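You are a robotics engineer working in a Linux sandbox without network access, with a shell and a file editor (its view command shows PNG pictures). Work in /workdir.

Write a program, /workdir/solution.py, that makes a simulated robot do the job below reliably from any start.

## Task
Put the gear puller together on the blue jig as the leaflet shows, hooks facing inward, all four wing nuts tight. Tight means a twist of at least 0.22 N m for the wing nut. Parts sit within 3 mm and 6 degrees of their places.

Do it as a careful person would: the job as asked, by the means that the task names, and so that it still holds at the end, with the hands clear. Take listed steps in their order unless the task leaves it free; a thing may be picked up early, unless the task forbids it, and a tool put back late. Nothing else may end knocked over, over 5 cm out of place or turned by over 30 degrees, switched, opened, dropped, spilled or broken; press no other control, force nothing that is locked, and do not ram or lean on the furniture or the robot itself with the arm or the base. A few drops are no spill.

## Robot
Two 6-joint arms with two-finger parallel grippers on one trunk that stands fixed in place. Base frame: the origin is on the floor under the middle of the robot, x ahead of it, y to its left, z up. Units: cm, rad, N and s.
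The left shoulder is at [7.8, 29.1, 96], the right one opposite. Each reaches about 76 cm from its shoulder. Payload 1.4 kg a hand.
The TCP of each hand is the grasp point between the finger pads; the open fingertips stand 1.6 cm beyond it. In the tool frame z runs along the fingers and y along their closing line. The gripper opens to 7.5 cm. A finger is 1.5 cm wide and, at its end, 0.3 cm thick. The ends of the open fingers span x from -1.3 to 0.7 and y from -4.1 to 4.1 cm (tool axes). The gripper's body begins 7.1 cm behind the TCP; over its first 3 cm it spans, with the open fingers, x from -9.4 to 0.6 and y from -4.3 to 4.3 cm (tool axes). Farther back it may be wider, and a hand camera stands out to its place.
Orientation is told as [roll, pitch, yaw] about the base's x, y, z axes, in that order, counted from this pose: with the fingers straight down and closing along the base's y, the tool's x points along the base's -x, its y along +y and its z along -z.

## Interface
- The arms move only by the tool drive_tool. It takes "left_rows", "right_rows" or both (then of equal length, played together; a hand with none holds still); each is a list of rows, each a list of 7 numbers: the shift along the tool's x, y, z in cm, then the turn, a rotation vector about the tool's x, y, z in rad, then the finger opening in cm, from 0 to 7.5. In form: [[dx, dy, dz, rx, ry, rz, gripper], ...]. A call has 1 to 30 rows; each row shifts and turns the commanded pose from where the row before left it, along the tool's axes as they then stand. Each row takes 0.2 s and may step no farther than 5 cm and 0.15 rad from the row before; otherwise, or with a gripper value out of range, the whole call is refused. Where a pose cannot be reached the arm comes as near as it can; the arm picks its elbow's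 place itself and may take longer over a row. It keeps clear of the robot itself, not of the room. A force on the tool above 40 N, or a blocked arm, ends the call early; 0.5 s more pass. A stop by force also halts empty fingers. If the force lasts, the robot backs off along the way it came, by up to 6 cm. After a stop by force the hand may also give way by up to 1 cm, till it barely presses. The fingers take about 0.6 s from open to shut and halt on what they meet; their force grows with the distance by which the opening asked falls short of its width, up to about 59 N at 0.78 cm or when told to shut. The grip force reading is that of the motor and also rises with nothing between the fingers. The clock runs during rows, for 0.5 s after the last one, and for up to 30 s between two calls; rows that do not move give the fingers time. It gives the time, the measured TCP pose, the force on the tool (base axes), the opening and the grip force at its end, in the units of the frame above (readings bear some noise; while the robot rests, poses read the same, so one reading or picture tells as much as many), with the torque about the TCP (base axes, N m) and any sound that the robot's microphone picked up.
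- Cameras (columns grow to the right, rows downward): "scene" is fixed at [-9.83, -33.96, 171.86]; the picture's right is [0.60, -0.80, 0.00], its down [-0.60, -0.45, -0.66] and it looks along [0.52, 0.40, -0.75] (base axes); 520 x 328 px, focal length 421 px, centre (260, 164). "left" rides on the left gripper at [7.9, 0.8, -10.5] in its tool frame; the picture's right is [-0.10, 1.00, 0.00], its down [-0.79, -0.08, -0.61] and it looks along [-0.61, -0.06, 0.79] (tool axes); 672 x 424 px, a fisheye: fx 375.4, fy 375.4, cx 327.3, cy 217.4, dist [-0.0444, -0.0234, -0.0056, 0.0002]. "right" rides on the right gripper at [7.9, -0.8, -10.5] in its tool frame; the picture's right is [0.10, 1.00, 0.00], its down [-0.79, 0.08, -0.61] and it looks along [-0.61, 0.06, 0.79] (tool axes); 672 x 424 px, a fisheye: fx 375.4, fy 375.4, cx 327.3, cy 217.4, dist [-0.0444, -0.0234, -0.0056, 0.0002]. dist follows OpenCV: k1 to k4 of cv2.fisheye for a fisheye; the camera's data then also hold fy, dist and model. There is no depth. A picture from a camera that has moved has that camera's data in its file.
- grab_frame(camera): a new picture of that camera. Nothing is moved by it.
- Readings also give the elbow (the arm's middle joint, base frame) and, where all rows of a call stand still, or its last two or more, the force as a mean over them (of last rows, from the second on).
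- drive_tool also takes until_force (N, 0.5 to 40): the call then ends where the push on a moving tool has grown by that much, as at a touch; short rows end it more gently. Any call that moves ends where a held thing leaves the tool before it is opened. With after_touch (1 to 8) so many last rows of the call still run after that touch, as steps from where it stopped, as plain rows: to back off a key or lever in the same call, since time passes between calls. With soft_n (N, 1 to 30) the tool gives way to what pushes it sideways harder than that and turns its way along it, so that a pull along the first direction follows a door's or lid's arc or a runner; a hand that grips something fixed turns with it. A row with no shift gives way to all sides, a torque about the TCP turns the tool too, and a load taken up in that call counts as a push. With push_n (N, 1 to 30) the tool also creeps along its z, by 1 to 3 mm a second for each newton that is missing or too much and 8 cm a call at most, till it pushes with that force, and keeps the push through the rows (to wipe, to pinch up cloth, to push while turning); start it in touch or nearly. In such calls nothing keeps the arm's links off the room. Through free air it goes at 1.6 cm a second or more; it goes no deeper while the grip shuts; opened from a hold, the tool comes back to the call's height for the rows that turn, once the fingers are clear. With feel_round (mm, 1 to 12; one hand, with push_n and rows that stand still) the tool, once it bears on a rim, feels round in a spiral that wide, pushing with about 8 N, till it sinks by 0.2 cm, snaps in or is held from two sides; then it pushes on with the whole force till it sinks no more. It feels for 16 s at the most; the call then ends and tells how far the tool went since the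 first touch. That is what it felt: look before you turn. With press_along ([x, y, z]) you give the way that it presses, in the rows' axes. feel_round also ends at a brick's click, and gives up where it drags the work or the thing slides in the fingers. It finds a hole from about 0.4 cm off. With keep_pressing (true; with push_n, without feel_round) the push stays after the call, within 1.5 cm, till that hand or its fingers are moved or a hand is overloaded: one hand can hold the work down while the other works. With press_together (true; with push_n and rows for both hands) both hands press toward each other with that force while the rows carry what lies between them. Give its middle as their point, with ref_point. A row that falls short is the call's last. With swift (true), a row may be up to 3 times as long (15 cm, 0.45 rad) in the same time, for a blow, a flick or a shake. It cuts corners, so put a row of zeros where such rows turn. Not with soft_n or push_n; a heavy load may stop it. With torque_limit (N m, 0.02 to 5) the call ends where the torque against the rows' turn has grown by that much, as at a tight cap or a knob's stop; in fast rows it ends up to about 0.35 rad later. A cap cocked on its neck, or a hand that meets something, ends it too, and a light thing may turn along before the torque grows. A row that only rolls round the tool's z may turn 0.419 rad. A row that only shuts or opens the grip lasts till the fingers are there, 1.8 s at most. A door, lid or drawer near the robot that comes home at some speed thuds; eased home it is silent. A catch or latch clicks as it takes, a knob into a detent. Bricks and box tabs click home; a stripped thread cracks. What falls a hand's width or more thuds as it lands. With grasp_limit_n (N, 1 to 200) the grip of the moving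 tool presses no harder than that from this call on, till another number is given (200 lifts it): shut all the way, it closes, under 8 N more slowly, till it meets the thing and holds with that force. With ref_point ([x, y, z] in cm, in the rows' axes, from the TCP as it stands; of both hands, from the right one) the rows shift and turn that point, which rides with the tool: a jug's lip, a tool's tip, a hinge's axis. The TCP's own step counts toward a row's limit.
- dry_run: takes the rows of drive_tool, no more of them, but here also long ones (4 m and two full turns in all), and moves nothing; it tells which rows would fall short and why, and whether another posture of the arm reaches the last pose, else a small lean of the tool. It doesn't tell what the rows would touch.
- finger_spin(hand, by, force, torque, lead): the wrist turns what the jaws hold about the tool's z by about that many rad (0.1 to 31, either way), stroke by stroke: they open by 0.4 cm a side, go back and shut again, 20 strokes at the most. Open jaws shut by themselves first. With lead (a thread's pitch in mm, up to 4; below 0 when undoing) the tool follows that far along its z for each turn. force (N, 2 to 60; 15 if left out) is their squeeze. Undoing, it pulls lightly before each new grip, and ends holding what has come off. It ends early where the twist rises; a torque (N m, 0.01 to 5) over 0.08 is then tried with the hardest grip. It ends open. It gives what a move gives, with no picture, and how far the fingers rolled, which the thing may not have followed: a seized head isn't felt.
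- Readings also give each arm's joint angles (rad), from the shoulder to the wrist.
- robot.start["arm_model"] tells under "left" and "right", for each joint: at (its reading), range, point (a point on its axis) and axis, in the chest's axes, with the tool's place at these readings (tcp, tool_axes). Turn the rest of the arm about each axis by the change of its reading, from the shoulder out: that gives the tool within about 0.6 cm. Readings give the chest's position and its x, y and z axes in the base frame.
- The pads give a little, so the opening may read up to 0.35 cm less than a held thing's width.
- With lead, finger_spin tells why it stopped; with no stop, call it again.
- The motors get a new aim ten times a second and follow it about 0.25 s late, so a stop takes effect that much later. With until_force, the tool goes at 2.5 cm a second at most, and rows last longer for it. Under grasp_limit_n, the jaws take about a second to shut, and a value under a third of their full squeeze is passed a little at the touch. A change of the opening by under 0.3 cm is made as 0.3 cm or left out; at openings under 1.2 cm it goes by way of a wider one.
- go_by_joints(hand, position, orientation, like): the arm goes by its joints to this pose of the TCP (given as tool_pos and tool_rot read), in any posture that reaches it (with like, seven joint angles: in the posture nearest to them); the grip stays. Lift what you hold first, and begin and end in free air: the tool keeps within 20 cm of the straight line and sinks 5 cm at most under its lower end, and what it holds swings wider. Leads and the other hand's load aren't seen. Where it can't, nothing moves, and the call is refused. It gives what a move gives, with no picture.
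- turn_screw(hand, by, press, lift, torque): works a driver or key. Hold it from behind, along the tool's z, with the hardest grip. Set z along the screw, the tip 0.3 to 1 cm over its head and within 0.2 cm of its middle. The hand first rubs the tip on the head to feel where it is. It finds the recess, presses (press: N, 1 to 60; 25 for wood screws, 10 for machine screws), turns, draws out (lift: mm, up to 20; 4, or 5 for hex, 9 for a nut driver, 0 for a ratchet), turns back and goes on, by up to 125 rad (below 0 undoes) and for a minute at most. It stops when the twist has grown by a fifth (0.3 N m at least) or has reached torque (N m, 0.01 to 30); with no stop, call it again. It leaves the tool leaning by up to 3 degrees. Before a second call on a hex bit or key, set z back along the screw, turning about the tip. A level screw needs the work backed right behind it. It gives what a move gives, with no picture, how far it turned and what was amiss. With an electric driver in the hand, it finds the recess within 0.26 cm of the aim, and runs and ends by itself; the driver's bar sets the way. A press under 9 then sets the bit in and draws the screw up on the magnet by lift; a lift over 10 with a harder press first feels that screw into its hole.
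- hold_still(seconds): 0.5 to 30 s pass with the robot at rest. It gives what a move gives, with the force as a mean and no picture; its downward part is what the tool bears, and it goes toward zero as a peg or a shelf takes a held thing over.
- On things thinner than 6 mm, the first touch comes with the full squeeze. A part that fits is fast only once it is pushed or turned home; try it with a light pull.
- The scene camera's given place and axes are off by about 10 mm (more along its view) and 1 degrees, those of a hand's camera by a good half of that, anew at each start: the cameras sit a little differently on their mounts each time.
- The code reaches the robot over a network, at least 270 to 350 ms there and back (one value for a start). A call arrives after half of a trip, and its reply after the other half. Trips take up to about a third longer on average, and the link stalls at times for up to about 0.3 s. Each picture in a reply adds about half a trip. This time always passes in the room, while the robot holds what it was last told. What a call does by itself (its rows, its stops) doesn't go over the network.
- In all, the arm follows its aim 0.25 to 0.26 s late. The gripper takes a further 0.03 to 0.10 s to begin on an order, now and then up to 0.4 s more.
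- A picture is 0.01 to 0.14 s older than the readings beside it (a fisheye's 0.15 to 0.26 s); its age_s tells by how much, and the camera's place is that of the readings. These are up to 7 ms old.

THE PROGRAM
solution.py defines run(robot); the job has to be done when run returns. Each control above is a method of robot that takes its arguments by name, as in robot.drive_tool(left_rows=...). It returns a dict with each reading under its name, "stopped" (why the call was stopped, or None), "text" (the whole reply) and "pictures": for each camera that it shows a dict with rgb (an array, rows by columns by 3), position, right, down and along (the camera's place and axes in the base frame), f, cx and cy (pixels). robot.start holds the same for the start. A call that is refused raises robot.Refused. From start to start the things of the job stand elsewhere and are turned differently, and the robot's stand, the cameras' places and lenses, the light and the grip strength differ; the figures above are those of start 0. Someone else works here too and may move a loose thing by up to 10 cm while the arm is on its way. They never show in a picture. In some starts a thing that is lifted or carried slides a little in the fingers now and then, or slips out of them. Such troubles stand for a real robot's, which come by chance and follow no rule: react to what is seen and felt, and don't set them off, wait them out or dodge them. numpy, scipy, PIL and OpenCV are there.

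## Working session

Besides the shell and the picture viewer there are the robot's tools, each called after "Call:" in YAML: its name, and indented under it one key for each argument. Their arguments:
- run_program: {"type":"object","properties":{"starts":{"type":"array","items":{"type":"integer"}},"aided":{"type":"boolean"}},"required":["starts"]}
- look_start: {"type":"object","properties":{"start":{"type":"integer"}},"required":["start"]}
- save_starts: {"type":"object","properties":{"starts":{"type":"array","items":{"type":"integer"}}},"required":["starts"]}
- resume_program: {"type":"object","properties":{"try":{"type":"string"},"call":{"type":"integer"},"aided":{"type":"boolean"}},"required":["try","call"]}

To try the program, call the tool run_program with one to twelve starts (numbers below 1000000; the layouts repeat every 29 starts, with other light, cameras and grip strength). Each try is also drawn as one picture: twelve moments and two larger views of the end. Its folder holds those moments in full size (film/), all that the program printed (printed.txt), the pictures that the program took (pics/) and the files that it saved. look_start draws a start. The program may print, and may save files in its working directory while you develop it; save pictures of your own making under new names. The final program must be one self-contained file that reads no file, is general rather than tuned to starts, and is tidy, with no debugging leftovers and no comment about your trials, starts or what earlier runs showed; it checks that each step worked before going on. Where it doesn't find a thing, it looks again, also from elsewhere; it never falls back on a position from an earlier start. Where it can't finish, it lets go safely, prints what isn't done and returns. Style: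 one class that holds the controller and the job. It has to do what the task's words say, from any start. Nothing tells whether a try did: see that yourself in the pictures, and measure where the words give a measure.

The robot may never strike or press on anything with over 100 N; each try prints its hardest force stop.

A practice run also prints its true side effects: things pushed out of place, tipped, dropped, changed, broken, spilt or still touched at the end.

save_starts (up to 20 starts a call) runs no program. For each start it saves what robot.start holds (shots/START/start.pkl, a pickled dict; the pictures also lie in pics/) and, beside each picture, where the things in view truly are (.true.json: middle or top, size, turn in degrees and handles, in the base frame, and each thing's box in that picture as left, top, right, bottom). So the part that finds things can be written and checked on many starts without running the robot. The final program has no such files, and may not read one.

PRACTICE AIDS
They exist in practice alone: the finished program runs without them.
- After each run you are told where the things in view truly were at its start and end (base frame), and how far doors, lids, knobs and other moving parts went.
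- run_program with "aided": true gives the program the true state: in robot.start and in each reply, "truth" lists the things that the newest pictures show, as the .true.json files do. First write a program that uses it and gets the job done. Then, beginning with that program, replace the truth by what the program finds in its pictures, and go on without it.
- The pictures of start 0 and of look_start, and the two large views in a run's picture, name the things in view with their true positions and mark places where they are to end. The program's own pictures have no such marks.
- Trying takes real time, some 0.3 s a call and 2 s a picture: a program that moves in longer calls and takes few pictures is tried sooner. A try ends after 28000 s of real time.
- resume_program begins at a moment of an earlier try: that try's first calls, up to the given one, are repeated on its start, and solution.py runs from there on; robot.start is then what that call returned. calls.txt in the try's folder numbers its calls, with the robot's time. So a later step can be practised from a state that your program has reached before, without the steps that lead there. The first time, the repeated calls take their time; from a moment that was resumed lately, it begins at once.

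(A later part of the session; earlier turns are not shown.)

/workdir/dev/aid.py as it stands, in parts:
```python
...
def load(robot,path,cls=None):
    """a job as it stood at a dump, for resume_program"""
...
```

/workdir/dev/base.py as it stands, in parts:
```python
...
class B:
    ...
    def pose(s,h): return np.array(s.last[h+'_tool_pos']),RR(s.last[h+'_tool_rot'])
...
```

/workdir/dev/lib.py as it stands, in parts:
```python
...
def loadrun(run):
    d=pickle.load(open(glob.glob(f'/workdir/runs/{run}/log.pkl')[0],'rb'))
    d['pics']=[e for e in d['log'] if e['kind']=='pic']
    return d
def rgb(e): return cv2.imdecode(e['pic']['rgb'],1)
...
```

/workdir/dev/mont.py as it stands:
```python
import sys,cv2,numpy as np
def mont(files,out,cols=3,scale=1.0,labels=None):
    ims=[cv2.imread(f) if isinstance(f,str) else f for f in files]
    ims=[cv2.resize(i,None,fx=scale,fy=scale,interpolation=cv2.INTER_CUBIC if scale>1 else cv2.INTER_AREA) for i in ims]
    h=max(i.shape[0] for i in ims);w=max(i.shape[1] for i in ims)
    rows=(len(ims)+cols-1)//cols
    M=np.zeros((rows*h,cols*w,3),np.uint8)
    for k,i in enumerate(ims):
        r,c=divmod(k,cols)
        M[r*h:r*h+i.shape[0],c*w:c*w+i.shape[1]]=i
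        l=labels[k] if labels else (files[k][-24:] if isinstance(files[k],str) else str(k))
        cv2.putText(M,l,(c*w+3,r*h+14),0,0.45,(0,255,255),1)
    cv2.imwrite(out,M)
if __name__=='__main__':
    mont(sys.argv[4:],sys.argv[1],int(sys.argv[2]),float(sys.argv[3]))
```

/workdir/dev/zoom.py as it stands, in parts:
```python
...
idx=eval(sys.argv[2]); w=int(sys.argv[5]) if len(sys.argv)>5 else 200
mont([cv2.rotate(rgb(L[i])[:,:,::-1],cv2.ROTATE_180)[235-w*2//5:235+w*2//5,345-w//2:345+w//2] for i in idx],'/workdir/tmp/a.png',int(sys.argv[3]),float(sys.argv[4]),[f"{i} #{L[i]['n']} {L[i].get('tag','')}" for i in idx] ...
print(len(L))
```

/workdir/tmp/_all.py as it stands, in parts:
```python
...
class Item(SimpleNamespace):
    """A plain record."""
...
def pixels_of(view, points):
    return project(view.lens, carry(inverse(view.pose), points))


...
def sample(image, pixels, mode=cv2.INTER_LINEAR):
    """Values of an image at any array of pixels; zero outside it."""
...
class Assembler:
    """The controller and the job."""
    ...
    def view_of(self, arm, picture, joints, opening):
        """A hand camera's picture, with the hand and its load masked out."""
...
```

Call:
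run_program:
  starts: [14,15,16,17,18,20,21,23,25,26,27,28]
  aided: true

```text
start 14: the program ran to its end; ended at 165 s after 97 calls; force stops 0; side effects: none; picture: runs/025_start14/film.png
truly, at the start (base frame, cm): puller yoke middle [55.6, 20.1, 76.6], turned 164.0 degrees; puller jaw middle [35.0, 36.7, 75.5], turned 176.0 degrees; puller jaw middle [53.6, 42.5, 75.5], turned -170.0 degrees; link bolt middle [34.0, -28.5, 76.9], turned -109.0 degrees; puller link middle [53.4, -18.3, 75.9], turned 0.0 degrees; brass washer middle [37.8, -18.3, 75.8], turned -90.0 degrees; link bolt middle [66.0, -24.7, 76.0], turned -103.0 degrees; puller link middle [53.4, -24.1, 75.9], turned 0.0 degrees; brass washer middle [37.8, -24.1, 75.8], turned -90.0 degrees; link bolt middle [33.9, -20.4, 76.9], turned -51.0 degrees; puller link middle [53.4, -29.9, 75.9], turned 0.0 degrees; brass washer middle [37.8, -29.9, 75.8], turned -90.0 degrees; link bolt middle [24.5, -21.2, 76.0], turned -8.0 degrees; puller link middle [53.4, -35.7, 75.9], turned 0.0 degrees; brass washer middle [37.8, -35.7, 75.8], turned -90.0 degrees; wing nut middle [41.8, -2.4, 76.1], turned -99.0 degrees
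truly, at the end (base frame, cm): puller yoke middle [55.6, 20.1, 76.6], turned 164.0 degrees; puller jaw middle [35.0, 36.7, 75.5], turned 176.0 degrees; puller jaw middle [53.6, 42.5, 75.5], turned -170.0 degrees; link bolt middle [34.0, -28.5, 76.9], turned -109.0 degrees; puller link middle [53.4, -18.3, 75.9], turned 0.0 degrees; brass washer middle [37.8, -18.3, 75.8], turned -90.0 degrees; link bolt middle [66.0, -24.7, 76.0], turned -103.0 degrees; puller link middle [53.4, -24.1, 75.9], turned 0.0 degrees; brass washer middle [37.8, -24.1, 75.8], turned -90.0 degrees; link bolt middle [33.9, -20.4, 76.9], turned -51.0 degrees; puller link middle [53.4, -29.9, 75.9], turned 0.0 degrees; brass washer middle [37.8, -29.9, 75.8], turned -90.0 degrees; link bolt middle [24.5, -21.2, 76.0], turned -8.0 degrees; puller link middle [53.4, -35.7, 75.9], turned 0.0 degrees; brass washer middle [37.8, -35.7, 75.8], turned -90.0 degrees; wing nut middle [41.8, -2.4, 76.1], turned -99.0 degrees

start 15: the program ran to its end; ended at 159 s after 95 calls; force stops 0; side effects: none; picture: runs/025_start15/film.png
truly, at the start (base frame, cm): puller yoke middle [60.7, 16.6, 75.6], turned 121.0 degrees; puller jaw middle [29.2, 15.3, 75.5], turned 179.0 degrees; puller jaw middle [31.1, -7.3, 75.6], turned -92.0 degrees; link bolt middle [19.8, -51.4, 76.0], turned -3.0 degrees; puller link middle [48.4, -43.3, 75.9], turned 0.0 degrees; brass washer middle [32.8, -43.3, 75.8], turned -90.0 degrees; link bolt middle [24.6, -29.8, 76.0], turned 140.0 degrees; puller link middle [48.4, -49.1, 75.9], turned 0.0 degrees; brass washer middle [32.8, -49.1, 75.8], turned -90.0 degrees; link bolt middle [26.0, -20.5, 76.0], turned 99.0 degrees; puller link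 middle [48.4, -54.9, 75.9], turned 0.0 degrees; brass washer middle [32.8, -54.9, 75.8], turned -90.0 degrees; link bolt middle [63.6, -49.9, 76.0], turned -93.0 degrees; puller link middle [48.4, -60.7, 75.9], turned 0.0 degrees; brass washer middle [32.8, -60.7, 75.8], turned -90.0 degrees; wing nut middle [29.1, -16.2, 75.1], turned 163.0 degrees
truly, at the end (base frame, cm): puller yoke middle [60.7, 16.6, 75.6], turned 121.0 degrees; puller jaw middle [29.2, 15.3, 75.5], turned 179.0 degrees; puller jaw middle [31.1, -7.3, 75.6], turned -92.0 degrees; link bolt middle [19.8, -51.4, 76.0], turned -3.0 degrees; puller link middle [48.4, -43.3, 75.9], turned 0.0 degrees; brass washer middle [32.8, -43.3, 75.8], turned -90.0 degrees; link bolt middle [24.6, -29.8, 76.0], turned 140.0 degrees; puller link middle [48.4, -49.1, 75.9], turned 0.0 degrees; brass washer middle [32.8, -49.1, 75.8], turned -90.0 degrees; link bolt middle [26.0, -20.5, 76.0], turned 99.0 degrees; puller link middle [48.4, -54.9, 75.9], turned 0.0 degrees; brass washer middle [32.8, -54.9, 75.8], turned -90.0 degrees; link bolt middle [63.6, -49.9, 76.0], turned -93.0 degrees; puller link middle [48.4, -60.7, 75.9], turned 0.0 degrees; brass washer middle [32.8, -60.7, 75.8], turned -90.0 degrees; wing nut middle [29.1, -16.2, 75.1], turned 163.0 degrees

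start 16: the program ran to its end; ended at 157 s after 97 calls; force stops 0; side effects: none; picture: runs/025_start16/film.png
truly, at the start (base frame, cm): puller yoke middle [52.6, 42.8, 76.6], turned -17.0 degrees; puller jaw middle [28.3, 55.3, 75.5], turned 174.0 degrees; puller jaw middle [35.5, 54.5, 75.5], turned -6.0 degrees; link bolt middle [38.1, 17.1, 77.0], turned -120.0 degrees; puller link middle [53.9, -7.0, 75.9], turned -10.0 degrees; brass washer middle [38.5, -4.4, 75.8], turned -100.0 degrees; link bolt middle [58.0, 12.6, 76.0], turned -143.0 degrees; puller link middle [52.9, -12.7, 75.9], turned -10.0 degrees; brass washer middle [37.5, -10.1, 75.8], turned -100.0 degrees; link bolt middle [26.7, 10.7, 76.0], turned -71.0 degrees; puller link middle [52.0, -18.4, 75.9], turned -10.0 degrees; brass washer middle [36.6, -15.8, 75.8], turned -100.0 degrees; link bolt middle [42.1, -18.3, 76.9], turned -126.0 degrees; puller link middle [51.0, -24.1, 75.9], turned -10.0 degrees; brass washer middle [35.6, -21.5, 75.8], turned -100.0 degrees; wing nut middle [36.6, 23.0, 76.1], turned 178.0 degrees
truly, at the end (base frame, cm): puller yoke middle [52.6, 42.8, 76.6], turned -17.0 degrees; puller jaw middle [28.3, 55.3, 75.5], turned 174.0 degrees; puller jaw middle [35.5, 54.5, 75.5], turned -6.0 degrees; link bolt middle [38.1, 17.1, 77.0], turned -120.0 degrees; puller link middle [53.9, -7.0, 75.9], turned -10.0 degrees; link bolt middle [58.0, 12.6, 76.0], turned -143.0 degrees; puller link middle [52.9, -12.7, 75.9], turned -10.0 degrees; brass washer middle [37.5, -10.1, 75.8], turned -100.0 degrees; link bolt middle [26.7, 10.7, 76.0], turned -71.0 degrees; puller link middle [52.0, -18.4, 75.9], turned -10.0 degrees; brass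 washer middle [36.6, -15.8, 75.8], turned -100.0 degrees; link bolt middle [42.1, -18.3, 76.9], turned -126.0 degrees; puller link middle [51.0, -24.1, 75.9], turned -10.0 degrees; brass washer middle [35.6, -21.5, 75.8], turned -100.0 degrees; wing nut middle [36.6, 23.0, 76.1], turned 178.0 degrees; wing nut middle [31.7, -3.8, 76.0], turned 46.0 degrees

start 17: the program ran to its end; ended at 166 s after 97 calls; force stops 0; side effects: none; picture: runs/025_start17/film.png
truly, at the start (base frame, cm): puller yoke middle [49.9, 20.8, 76.6], turned -40.0 degrees; puller jaw middle [27.1, 27.4, 75.5], turned -174.0 degrees; puller jaw middle [34.3, 28.2, 75.5], turned 6.0 degrees; link bolt middle [20.7, -36.3, 76.0], turned -86.0 degrees; puller link middle [48.4, -28.3, 75.9], turned 0.0 degrees; brass washer middle [32.8, -28.3, 75.8], turned -90.0 degrees; link bolt middle [46.9, -5.6, 77.0], turned 88.0 degrees; puller link middle [48.4, -34.1, 75.9], turned 0.0 degrees; brass washer middle [32.8, -34.1, 75.8], turned -90.0 degrees; link bolt middle [40.0, -33.6, 76.9], turned 160.0 degrees; puller link middle [48.4, -39.9, 75.9], turned 0.0 degrees; brass washer middle [32.8, -39.9, 75.8], turned -90.0 degrees; link bolt middle [37.0, -23.0, 76.0], turned 34.0 degrees; puller link middle [48.4, -45.7, 75.9], turned 0.0 degrees; brass washer middle [32.8, -45.7, 75.8], turned -90.0 degrees; wing nut middle [24.3, 4.4, 75.1], turned 76.0 degrees
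truly, at the end (base frame, cm): puller yoke middle [49.9, 20.8, 76.6], turned -40.0 degrees; puller jaw middle [27.1, 27.4, 75.5], turned -174.0 degrees; puller jaw middle [34.3, 28.2, 75.5], turned 6.0 degrees; link bolt middle [20.7, -36.3, 76.0], turned -86.0 degrees; puller link middle [48.4, -28.3, 75.9], turned 0.0 degrees; brass washer middle [32.8, -28.3, 75.8], turned -90.0 degrees; link bolt middle [46.9, -5.6, 77.0], turned 88.0 degrees; puller link middle [48.4, -34.1, 75.9], turned 0.0 degrees; brass washer middle [32.8, -34.1, 75.8], turned -90.0 degrees; link bolt middle [40.0, -33.6, 76.9], turned 160.0 degrees; puller link middle [48.4, -39.9, 75.9], turned 0.0 degrees; brass washer middle [32.8, -39.9, 75.8], turned -90.0 degrees; link bolt middle [37.0, -23.0, 76.0], turned 34.0 degrees; puller link middle [48.4, -45.7, 75.9], turned 0.0 degrees; brass washer middle [32.8, -45.7, 75.8], turned -90.0 degrees; wing nut middle [24.3, 4.4, 75.1], turned 76.0 degrees

start 18: the program ran to its end; ended at 150 s after 95 calls; force stops 0; side effects: none; picture: runs/025_start18/film.png
truly, at the start (base frame, cm): puller yoke middle [54.9, 42.2, 76.4], turned 6.0 degrees; puller jaw middle [33.1, 57.1, 75.5], turned 180.0 degrees; puller jaw middle [56.3, 66.2, 75.5], turned -70.0 degrees; link bolt middle [28.1, 24.2, 76.0], turned -92.0 degrees; puller link middle [56.4, 2.5, 75.9], turned -3.0 degrees; brass washer middle [40.8, 3.3, 75.8], turned -93.0 degrees; link bolt middle [32.5, 10.7, 76.0], turned -98.0 degrees; puller link middle [56.1, -3.3, 75.9], turned -3.0 degrees; brass washer middle [40.5, -2.5, 75.8], turned -93.0 degrees; link bolt middle [27.7, -19.6, 76.0], turned -31.0 degrees; puller link middle [55.8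, -9.1, 75.9], turned -3.0 degrees; brass washer middle [40.2, -8.3, 75.8], turned -93.0 degrees; link bolt middle [65.9, -19.0, 76.0], turned 164.0 degrees; puller link middle [55.5, -14.9, 75.9], turned -3.0 degrees; brass washer middle [39.9, -14.1, 75.8], turned -93.0 degrees; wing nut middle [33.2, -7.2, 76.0], turned -22.0 degrees
truly, at the end (base frame, cm): puller yoke middle [54.9, 42.2, 76.4], turned 6.0 degrees; puller jaw middle [33.1, 57.1, 75.5], turned 180.0 degrees; puller jaw middle [56.3, 66.2, 75.5], turned -70.0 degrees; link bolt middle [28.1, 24.2, 76.0], turned -92.0 degrees; link bolt middle [32.5, 10.7, 76.0], turned -98.0 degrees; puller link middle [56.1, -3.3, 75.9], turned -3.0 degrees; link bolt middle [27.7, -19.6, 76.0], turned -31.0 degrees; puller link middle [55.8, -9.1, 75.9], turned -3.0 degrees; brass washer middle [40.2, -8.3, 75.8], turned -93.0 degrees; link bolt middle [65.9, -19.0, 76.0], turned 164.0 degrees; puller link middle [55.5, -14.9, 75.9], turned -3.0 degrees; brass washer middle [39.9, -14.1, 75.8], turned -93.0 degrees; wing nut middle [43.7, -23.7, 75.1], turned -25.0 degrees; wing nut middle [50.3, 22.8, 76.1], turned 143.0 degrees; wing nut middle [35.3, -26.5, 75.1], turned -118.0 degrees; yoke board middle [44.0, 57.0, 75.1], turned -90.0 degrees

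start 20: the program ran to its end; ended at 154 s after 97 calls; force stops 0; side effects: none; picture: runs/025_start20/film.png
truly, at the start (base frame, cm): puller yoke middle [57.6, 60.9, 75.6], turned 14.0 degrees; puller jaw middle [28.1, 62.5, 75.5], turned 173.0 degrees; puller jaw middle [35.7, 47.3, 75.6], turned -7.0 degrees; link bolt middle [51.3, -6.2, 76.0], turned -169.0 degrees; puller link middle [43.4, 1.7, 75.9], turned 0.0 degrees; brass washer middle [27.8, 1.7, 75.8], turned -90.0 degrees; link bolt middle [44.6, 16.8, 77.0], turned 3.0 degrees; puller link middle [43.4, -4.1, 75.9], turned 0.0 degrees; brass washer middle [27.8, -4.1, 75.8], turned -90.0 degrees; link bolt middle [21.9, 9.7, 76.0], turned -163.0 degrees; puller link middle [43.4, -9.9, 75.9], turned 0.0 degrees; brass washer middle [27.8, -9.9, 75.8], turned -90.0 degrees; link bolt middle [39.6, -24.8, 76.0], turned -113.0 degrees; puller link middle [43.4, -15.7, 75.9], turned 0.0 degrees; brass washer middle [27.8, -15.7, 75.8], turned -90.0 degrees; wing nut middle [32.5, 16.7, 76.1], turned -92.0 degrees
truly, at the end (base frame, cm): puller yoke middle [57.6, 60.9, 75.6], turned 14.0 degrees; puller jaw middle [28.1, 62.5, 75.5], turned 173.0 degrees; puller jaw middle [35.7, 47.3, 75.6], turned -7.0 degrees; link bolt middle [51.3, -6.2, 76.0], turned -169.0 degrees; puller link middle [43.4, -9.9, 75.9], turned 0.0 degrees; link bolt middle [39.6, -24.8, 76.0], turned -113.0 degrees; puller link middle [43.4, -15.7, 75.9], turned 0.0 degrees; wing nut middle [51.4, 9.6, 75.1], turned -48.0 degrees; wing nut middle [23.9, -28.4, 75.1], turned 177.0 degrees; yoke board middle [38.9, 61.1, 75.1], turned -97.0 degrees

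start 21: the program ran to its end; ended at 155 s after 95 calls; force stops 0; side effects: none; picture: runs/025_start21/film.png
truly, at the start (base frame, cm): puller yoke middle [54.6, 69.4, 76.6], turned 153.0 degrees; puller jaw middle [31.8, 66.4, 75.5], turned 166.0 degrees; puller jaw middle [38.9, 64.6, 75.5], turned -14.0 degrees; link bolt middle [56.4, 35.3, 76.0], turned 170.0 degrees; puller link middle [48.4, 6.7, 75.9], turned 0.0 degrees; brass washer middle [32.8, 6.7, 75.8], turned -90.0 degrees; link bolt middle [42.2, -23.8, 76.0], turned 129.0 degrees; puller link middle [48.4, 0.9, 75.9], turned 0.0 degrees; brass washer middle [32.8, 0.9, 75.8], turned -90.0 degrees; link bolt middle [27.2, 17.3, 76.0], turned -80.0 degrees; puller link middle [48.4, -4.9, 75.9], turned 0.0 degrees; brass washer middle [32.8, -4.9, 75.8], turned -90.0 degrees; link bolt middle [60.0, -12.7, 76.0], turned 126.0 degrees; puller link middle [48.4, -10.7, 75.9], turned 0.0 degrees; brass washer middle [32.8, -10.7, 75.8], turned -90.0 degrees; wing nut middle [20.1, -12.0, 75.1], turned -118.0 degrees
truly, at the end (base frame, cm): puller yoke middle [54.6, 69.4, 76.6], turned 153.0 degrees; puller jaw middle [31.8, 66.4, 75.5], turned 166.0 degrees; puller jaw middle [38.9, 64.6, 75.5], turned -14.0 degrees; link bolt middle [56.4, 35.3, 76.0], turned 170.0 degrees; puller link middle [48.4, 6.7, 75.9], turned 0.0 degrees; brass washer middle [32.8, 6.7, 75.8], turned -90.0 degrees; link bolt middle [42.2, -23.8, 76.0], turned 129.0 degrees; puller link middle [48.4, 0.9, 75.9], turned 0.0 degrees; brass washer middle [32.8, 0.9, 75.8], turned -90.0 degrees; link bolt middle [27.2, 17.3, 76.0], turned -80.0 degrees; puller link middle [48.4, -4.9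, 75.9], turned 0.0 degrees; brass washer middle [32.8, -4.9, 75.8], turned -90.0 degrees; link bolt middle [60.0, -12.7, 76.0], turned 126.0 degrees; puller link middle [48.4, -10.7, 75.9], turned 0.0 degrees; brass washer middle [32.8, -10.7, 75.8], turned -90.0 degrees; wing nut middle [20.1, -12.0, 75.1], turned -118.0 degrees

start 23: the program ran to its end; ended at 162 s after 97 calls; force stops 0; side effects: none; picture: runs/025_start23/film.png
truly, at the start (base frame, cm): puller yoke middle [53.9, 63.0, 76.6], turned 139.0 degrees; puller jaw middle [27.7, 52.3, 75.5], turned -179.0 degrees; puller jaw middle [25.8, 33.2, 75.1], turned 23.0 degrees; link bolt middle [37.6, 18.0, 77.0], turned -143.0 degrees; puller link middle [48.4, -3.3, 75.9], turned 0.0 degrees; brass washer middle [32.8, -3.3, 75.8], turned -90.0 degrees; link bolt middle [23.8, 17.6, 76.0], turned -6.0 degrees; puller link middle [48.4, -9.1, 75.9], turned 0.0 degrees; brass washer middle [32.8, -9.1, 75.8], turned -90.0 degrees; link bolt middle [26.8, 9.4, 76.0], turned 134.0 degrees; puller link middle [48.4, -14.9, 75.9], turned 0.0 degrees; brass washer middle [32.8, -14.9, 75.8], turned -90.0 degrees; link bolt middle [24.4, -30.0, 76.0], turned -113.0 degrees; puller link middle [48.4, -20.7, 75.9], turned 0.0 degrees; brass washer middle [32.8, -20.7, 75.8], turned -90.0 degrees; wing nut middle [20.1, -20.8, 75.1], turned -115.0 degrees
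truly, at the end (base frame, cm): puller yoke middle [53.9, 63.0, 76.6], turned 139.0 degrees; puller jaw middle [27.7, 52.3, 75.5], turned -179.0 degrees; puller link middle [48.4, -3.3, 75.9], turned 0.0 degrees; puller link middle [48.4, -9.1, 75.9], turned 0.0 degrees; brass washer middle [32.8, -9.1, 75.8], turned -90.0 degrees; puller link middle [48.4, -14.9, 75.9], turned 0.0 degrees; brass washer middle [32.8, -14.9, 75.8], turned -90.0 degrees; link bolt middle [24.4, -30.0, 76.0], turned -113.0 degrees; puller link middle [48.4, -20.7, 75.9], turned 0.0 degrees; brass washer middle [32.8, -20.7, 75.8], turned -90.0 degrees; wing nut middle [20.1, -20.8, 75.1], turned -115.0 degrees; wing nut middle [40.5, -29.2, 75.1], turned 52.0 degrees; wing nut middle [57.6, -18.5, 75.1], turned 89.0 degrees; yoke board middle [38.6, 52.2, 75.1], turned -89.0 degrees

start 25: the program ran to its end; ended at 160 s after 91 calls; force stops 0; side effects: none; picture: runs/025_start25/film.png
truly, at the start (base frame, cm): puller yoke middle [66.5, 35.3, 76.6], turned 170.0 degrees; puller jaw middle [44.1, 24.2, 75.5], turned -180.0 degrees; puller jaw middle [60.0, 0.6, 75.6], turned 4.0 degrees; link bolt middle [60.4, -57.3, 74.7], turned -93.0 degrees; puller link middle [58.4, -33.3, 75.9], turned 0.0 degrees; brass washer middle [42.8, -33.3, 75.8], turned -90.0 degrees; link bolt middle [32.6, -22.0, 76.0], turned -98.0 degrees; puller link middle [58.4, -39.1, 75.9], turned 0.0 degrees; brass washer middle [42.8, -39.1, 75.8], turned -90.0 degrees; link bolt middle [34.0, -59.2, 76.0], turned -148.0 degrees; puller link middle [58.4, -44.9, 75.9], turned 0.0 degrees; brass washer middle [42.8, -44.9, 75.8], turned -90.0 degrees; link bolt middle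 [49.5, -14.3, 77.0], turned -88.0 degrees; puller link middle [58.4, -50.7, 75.9], turned 0.0 degrees; brass washer middle [42.8, -50.7, 75.8], turned -90.0 degrees; wing nut middle [37.1, -7.8, 75.1], turned 0.0 degrees
truly, at the end (base frame, cm): puller yoke middle [66.5, 35.3, 76.6], turned 170.0 degrees; puller jaw middle [44.1, 24.2, 75.5], turned -180.0 degrees; puller jaw middle [60.0, 0.6, 75.6], turned 4.0 degrees; link bolt middle [60.4, -57.3, 74.7], turned -93.0 degrees; puller link middle [58.4, -33.3, 75.9], turned 0.0 degrees; brass washer middle [42.8, -33.3, 75.8], turned -90.0 degrees; link bolt middle [32.6, -22.0, 76.0], turned -98.0 degrees; puller link middle [58.4, -39.1, 75.9], turned 0.0 degrees; brass washer middle [42.8, -39.1, 75.8], turned -90.0 degrees; link bolt middle [34.0, -59.2, 76.0], turned -148.0 degrees; puller link middle [58.4, -44.9, 75.9], turned 0.0 degrees; brass washer middle [42.8, -44.9, 75.8], turned -90.0 degrees; link bolt middle [49.5, -14.3, 77.0], turned -88.0 degrees; puller link middle [58.4, -50.7, 75.9], turned 0.0 degrees; brass washer middle [42.8, -50.7, 75.8], turned -90.0 degrees; wing nut middle [37.1, -7.8, 75.1], turned 0.0 degrees

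start 26: the program ran to its end; ended at 157 s after 97 calls; force stops 0; side effects: none; picture: runs/025_start26/film.png
truly, at the start (base frame, cm): puller yoke middle [57.0, 41.4, 76.6], turned -144.0 degrees; puller jaw middle [33.8, 38.3, 75.5], turned -165.0 degrees; puller jaw middle [40.9, 40.2, 75.5], turned 15.0 degrees; link bolt middle [60.8, -11.4, 76.0], turned 136.0 degrees; puller link middle [53.4, -18.3, 75.9], turned 0.0 degrees; brass washer middle [37.8, -18.3, 75.8], turned -90.0 degrees; link bolt middle [56.9, 1.9, 77.0], turned 174.0 degrees; puller link middle [53.4, -24.1, 75.9], turned 0.0 degrees; brass washer middle [37.8, -24.1, 75.8], turned -90.0 degrees; link bolt middle [26.0, -24.2, 76.0], turned -97.0 degrees; puller link middle [53.4, -29.9, 75.9], turned 0.0 degrees; brass washer middle [37.8, -29.9, 75.8], turned -90.0 degrees; link bolt middle [26.1, -45.0, 76.0], turned -178.0 degrees; puller link middle [53.4, -35.7, 75.9], turned 0.0 degrees; brass washer middle [37.8, -35.7, 75.8], turned -90.0 degrees; wing nut middle [38.6, -48.9, 75.1], turned -10.0 degrees
truly, at the end (base frame, cm): puller yoke middle [57.0, 41.4, 76.6], turned -144.0 degrees; puller jaw middle [33.8, 38.3, 75.5], turned -165.0 degrees; puller jaw middle [40.9, 40.2, 75.5], turned 15.0 degrees; link bolt middle [60.8, -11.4, 76.0], turned 136.0 degrees; puller link middle [53.4, -18.3, 75.9], turned 0.0 degrees; brass washer middle [37.8, -18.3, 75.8], turned -90.0 degrees; link bolt middle [56.9, 1.9, 77.0], turned 174.0 degrees; puller link middle [53.4, -24.1, 75.9], turned 0.0 degrees; brass washer middle [37.8, -24.1, 75.8], turned -90.0 degrees; link bolt middle [26.0, -24.2, 76.0], turned -97.0 degrees; puller link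 middle [53.4, -29.9, 75.9], turned 0.0 degrees; brass washer middle [37.8, -29.9, 75.8], turned -90.0 degrees; link bolt middle [26.1, -45.0, 76.0], turned -178.0 degrees; puller link middle [53.4, -35.7, 75.9], turned 0.0 degrees; brass washer middle [37.8, -35.7, 75.8], turned -90.0 degrees; wing nut middle [38.6, -48.9, 75.1], turned -10.0 degrees

start 27: the program ran to its end; ended at 162 s after 95 calls; force stops 0; side effects: none; picture: runs/025_start27/film.png
truly, at the start (base frame, cm): puller yoke middle [64.0, 46.7, 76.6], turned 85.0 degrees; puller jaw middle [37.9, 45.9, 75.5], turned -174.0 degrees; puller jaw middle [27.5, 34.2, 74.6], turned -3.0 degrees; link bolt middle [30.3, 18.0, 76.0], turned -170.0 degrees; puller link middle [58.2, -8.3, 75.9], turned 1.0 degrees; brass washer middle [42.6, -8.6, 75.8], turned -89.0 degrees; link bolt middle [52.8, 13.6, 77.0], turned 114.0 degrees; puller link middle [58.3, -14.1, 75.9], turned 1.0 degrees; brass washer middle [42.7, -14.4, 75.8], turned -89.0 degrees; link bolt middle [49.2, -2.0, 76.0], turned -28.0 degrees; puller link middle [58.4, -19.9, 75.9], turned 1.0 degrees; brass washer middle [42.8, -20.1, 75.8], turned -89.0 degrees; link bolt middle [63.9, 16.5, 76.0], turned 96.0 degrees; puller link middle [58.5, -25.7, 75.9], turned 1.0 degrees; brass washer middle [42.9, -25.9, 75.8], turned -89.0 degrees; wing nut middle [31.8, 4.0, 75.1], turned -5.0 degrees
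truly, at the end (base frame, cm): puller yoke middle [64.0, 46.7, 76.6], turned 85.0 degrees; puller jaw middle [37.9, 45.9, 75.5], turned -174.0 degrees; puller jaw middle [27.5, 34.2, 74.6], turned -3.0 degrees; link bolt middle [30.3, 18.0, 76.0], turned -170.0 degrees; puller link middle [58.2, -8.3, 75.9], turned 1.0 degrees; brass washer middle [42.6, -8.6, 75.8], turned -89.0 degrees; link bolt middle [52.8, 13.6, 77.0], turned 114.0 degrees; puller link middle [58.3, -14.1, 75.9], turned 1.0 degrees; brass washer middle [42.7, -14.4, 75.8], turned -89.0 degrees; link bolt middle [49.2, -2.0, 76.0], turned -28.0 degrees; puller link middle [58.4, -19.9, 75.9], turned 1.0 degrees; brass washer middle [42.8, -20.1, 75.8], turned -89.0 degrees; link bolt middle [63.9, 16.5, 76.0], turned 96.0 degrees; puller link middle [58.5, -25.7, 75.9], turned 1.0 degrees; brass washer middle [42.9, -25.9, 75.8], turned -89.0 degrees; wing nut middle [31.8, 4.0, 75.1], turned -5.0 degrees

start 28: the program ran to its end; ended at 157 s after 97 calls; force stops 0; side effects: none; picture: runs/025_start28/film.png
truly, at the start (base frame, cm): puller yoke middle [55.9, 16.7, 77.1], turned -87.0 degrees; puller jaw middle [30.1, 37.9, 75.5], turned 176.0 degrees; puller jaw middle [37.4, 37.4, 75.5], turned -4.0 degrees; link bolt middle [63.1, -3.7, 76.0], turned 72.0 degrees; puller link middle [53.4, -18.3, 75.9], turned 0.0 degrees; brass washer middle [37.8, -18.3, 75.8], turned -90.0 degrees; link bolt middle [62.7, 1.4, 76.0], turned 62.0 degrees; puller link middle [53.4, -24.1, 75.9], turned 0.0 degrees; brass washer middle [37.8, -24.1, 75.8], turned -90.0 degrees; link bolt middle [31.5, -31.3, 76.9], turned -47.0 degrees; puller link middle [53.4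, -29.9, 75.9], turned 0.0 degrees; brass washer middle [37.8, -29.9, 75.8], turned -90.0 degrees; link bolt middle [67.6, -39.5, 76.0], turned 148.0 degrees; puller link middle [53.4, -35.7, 75.9], turned 0.0 degrees; brass washer middle [37.8, -35.7, 75.8], turned -90.0 degrees; wing nut middle [28.2, -0.5, 75.1], turned 125.0 degrees
truly, at the end (base frame, cm): puller yoke middle [55.9, 16.7, 77.1], turned -87.0 degrees; puller jaw middle [30.1, 37.9, 75.5], turned 176.0 degrees; puller jaw middle [37.4, 37.4, 75.5], turned -4.0 degrees; link bolt middle [63.1, -3.7, 76.0], turned 72.0 degrees; puller link middle [53.4, -18.3, 75.9], turned 0.0 degrees; brass washer middle [37.8, -18.3, 75.8], turned -90.0 degrees; link bolt middle [62.7, 1.4, 76.0], turned 62.0 degrees; puller link middle [53.4, -24.1, 75.9], turned 0.0 degrees; brass washer middle [37.8, -24.1, 75.8], turned -90.0 degrees; link bolt middle [31.5, -31.3, 76.9], turned -47.0 degrees; puller link middle [53.4, -29.9, 75.9], turned 0.0 degrees; brass washer middle [37.8, -29.9, 75.8], turned -90.0 degrees; link bolt middle [67.6, -39.5, 76.0], turned 148.0 degrees; puller link middle [53.4, -35.7, 75.9], turned 0.0 degrees; brass washer middle [37.8, -35.7, 75.8], turned -90.0 degrees; wing nut middle [28.2, -0.5, 75.1], turned 125.0 degrees
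```

```bash
cd /workdir; cat > dev/data.py <<'EOF'
exec(open('/workdir/dev/lib.py').read())
RUNS={int(r.split('start')[1]):r.split('/')[-1] for r in sorted(glob.glob('/workdir/runs/02[345]_*'))}
def survey(s):
    run=RUNS[s]; d=loadrun(run); j=Assembler(Item(start=d['start'])); A={a.name:a for a in j.arms}
    (j.arms[0].error,j.arms[1].error),j.jig.pose=pickle.load(open(f'/workdir/runs/{run}/cal.pkl','rb'))
    j.note=lambda *a:None
    views=[];T={}
    for e in d['pics']:
        p=dict(e['pic']);p['rgb']=rgb(e); v=j.view_of(A[e['h']],p,e['q'],e['op']); v.raw=p['rgb']; v.tag=e.get('tag'); views.append(v)
        for t in e['truth'] or (): T[(t['name'],tuple(np.round(np.array(t['centre'])/1.0)))]=t
    return j,views,list(T.values())
EOF
cat > /tmp/t1.py <<'EOF'
exec(open('/workdir/dev/data.py').read())
ims=[]
for s in map(int,sys.argv[1:]):
    j,V,T=survey(s); c=j.jig.pose[:3,3]
    cells=np.stack(np.meshgrid(np.arange(c[0]+32,c[0]-30,-0.1),np.arange(c[1]+60,c[1]-62,-0.1),[74.6],indexing='ij'),-1)[:,:,0]
    S=[]
    for v in V:
        if v.tag!='survey': continue
        at=pixels_of(v,cells); im=sample(v.rgb,at); im[(sample(v.usable,at,cv2.INTER_NEAREST)==0)|(np.linalg.norm(cells-v.pose[:3,3],axis=-1)>55)]=np.nan; S.append(im.astype(np.float16))
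    S=np.array(S); n=(~np.isnan(S[...,0])).sum(0); S.sort(0)
    m=np.take_along_axis(S,(n//2)[None,...,None].repeat(3,-1),0)[0]
    ims.append(np.nan_to_num(m)[:,:,::-1].astype(np.uint8)); print(s,len(T),sum(t['name']=='wing nut' for t in T),sum(t['name']=='link bolt' for t in T))
mont(ims,'tmp/a.png',1,1.0,sys.argv[1:])
EOF
python3 /tmp/t1.py 13 16
```

```text
13 16 1 4
16 19 4 4
```

View /workdir/tmp/a.png

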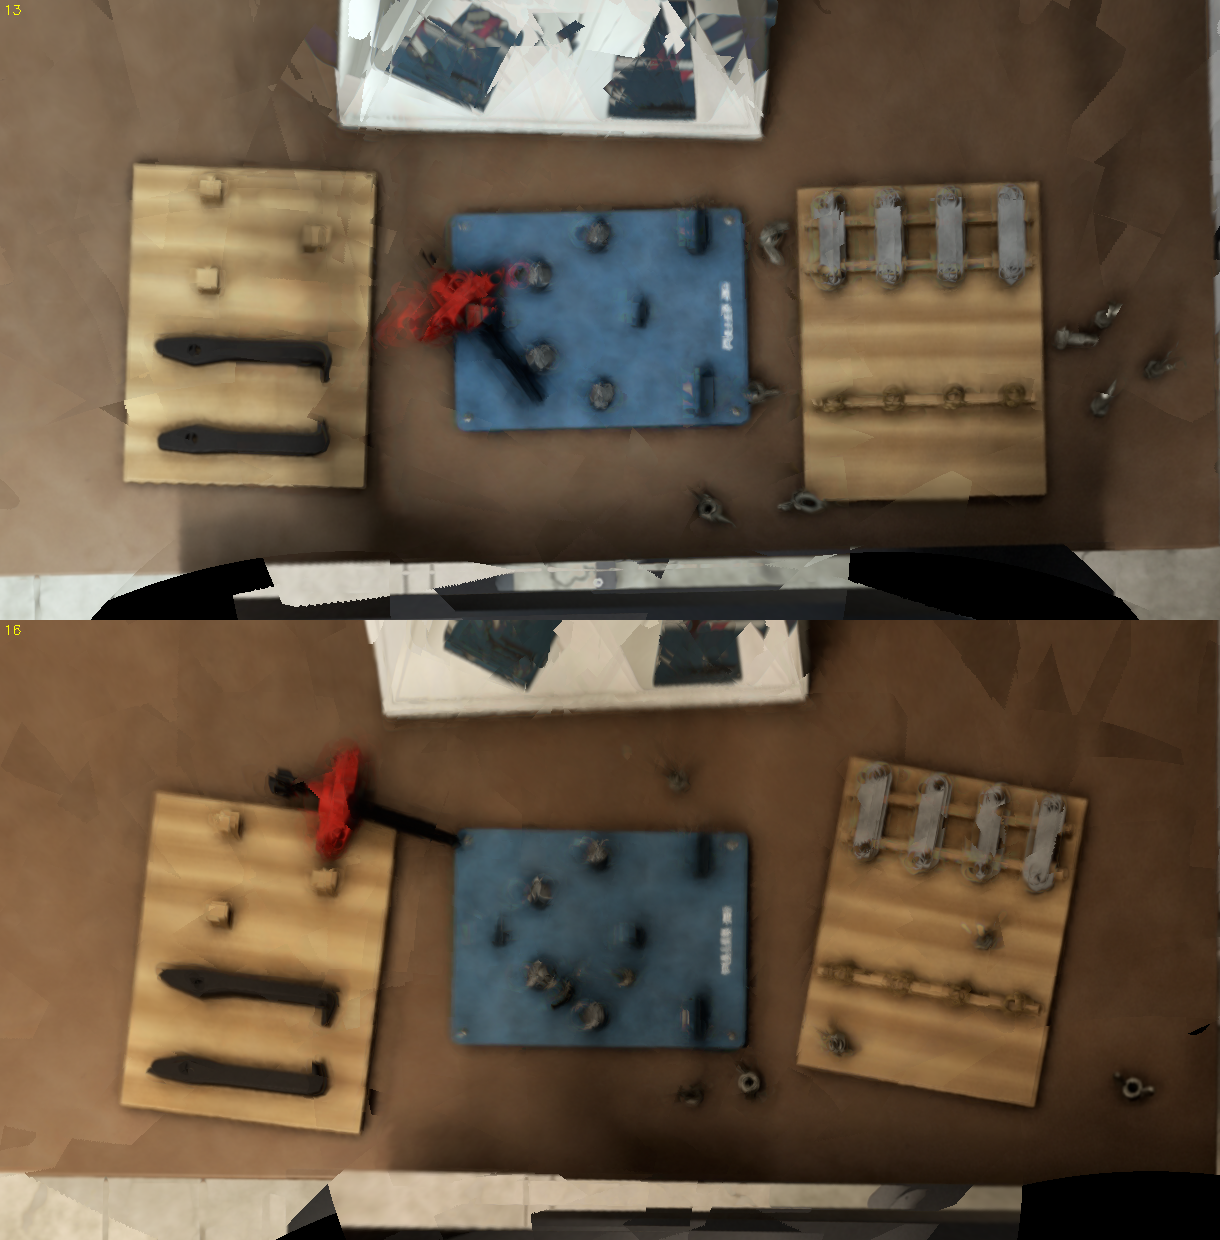

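```bash
cd /workdir; cat > /tmp/t1.py <<'EOF'
exec(open('/workdir/dev/data.py').read())
ims=[]
for s,k in ((13,24),(16,25),(19,24),(2,27)):
    j,V,T=survey(s); v=V[k]
    rgbs=cv2.GaussianBlur(v.rgb,(0,0),0.7)
    u=np.log((rgbs[...,2]+2)/(rgbs[...,0]+2)); g=np.log((rgbs[...,1]+2)/(rgbs[...,0]+2))
    R=lambda a:cv2.rotate(a,cv2.ROTATE_180)[130:]
    ims+=[R(v.raw[:,:,::-1]),R(cv2.applyColorMap(np.clip((u+1)*160,0,255).astype(np.uint8),cv2.COLORMAP_TURBO)),R(cv2.applyColorMap(np.clip((g+0.5)*400,0,255).astype(np.uint8),cv2.COLORMAP_TURBO))]
mont(ims,'tmp/a.png',3,0.85,['']*12)
EOF
python3 /tmp/t1.py
```

```text
(no output)
```

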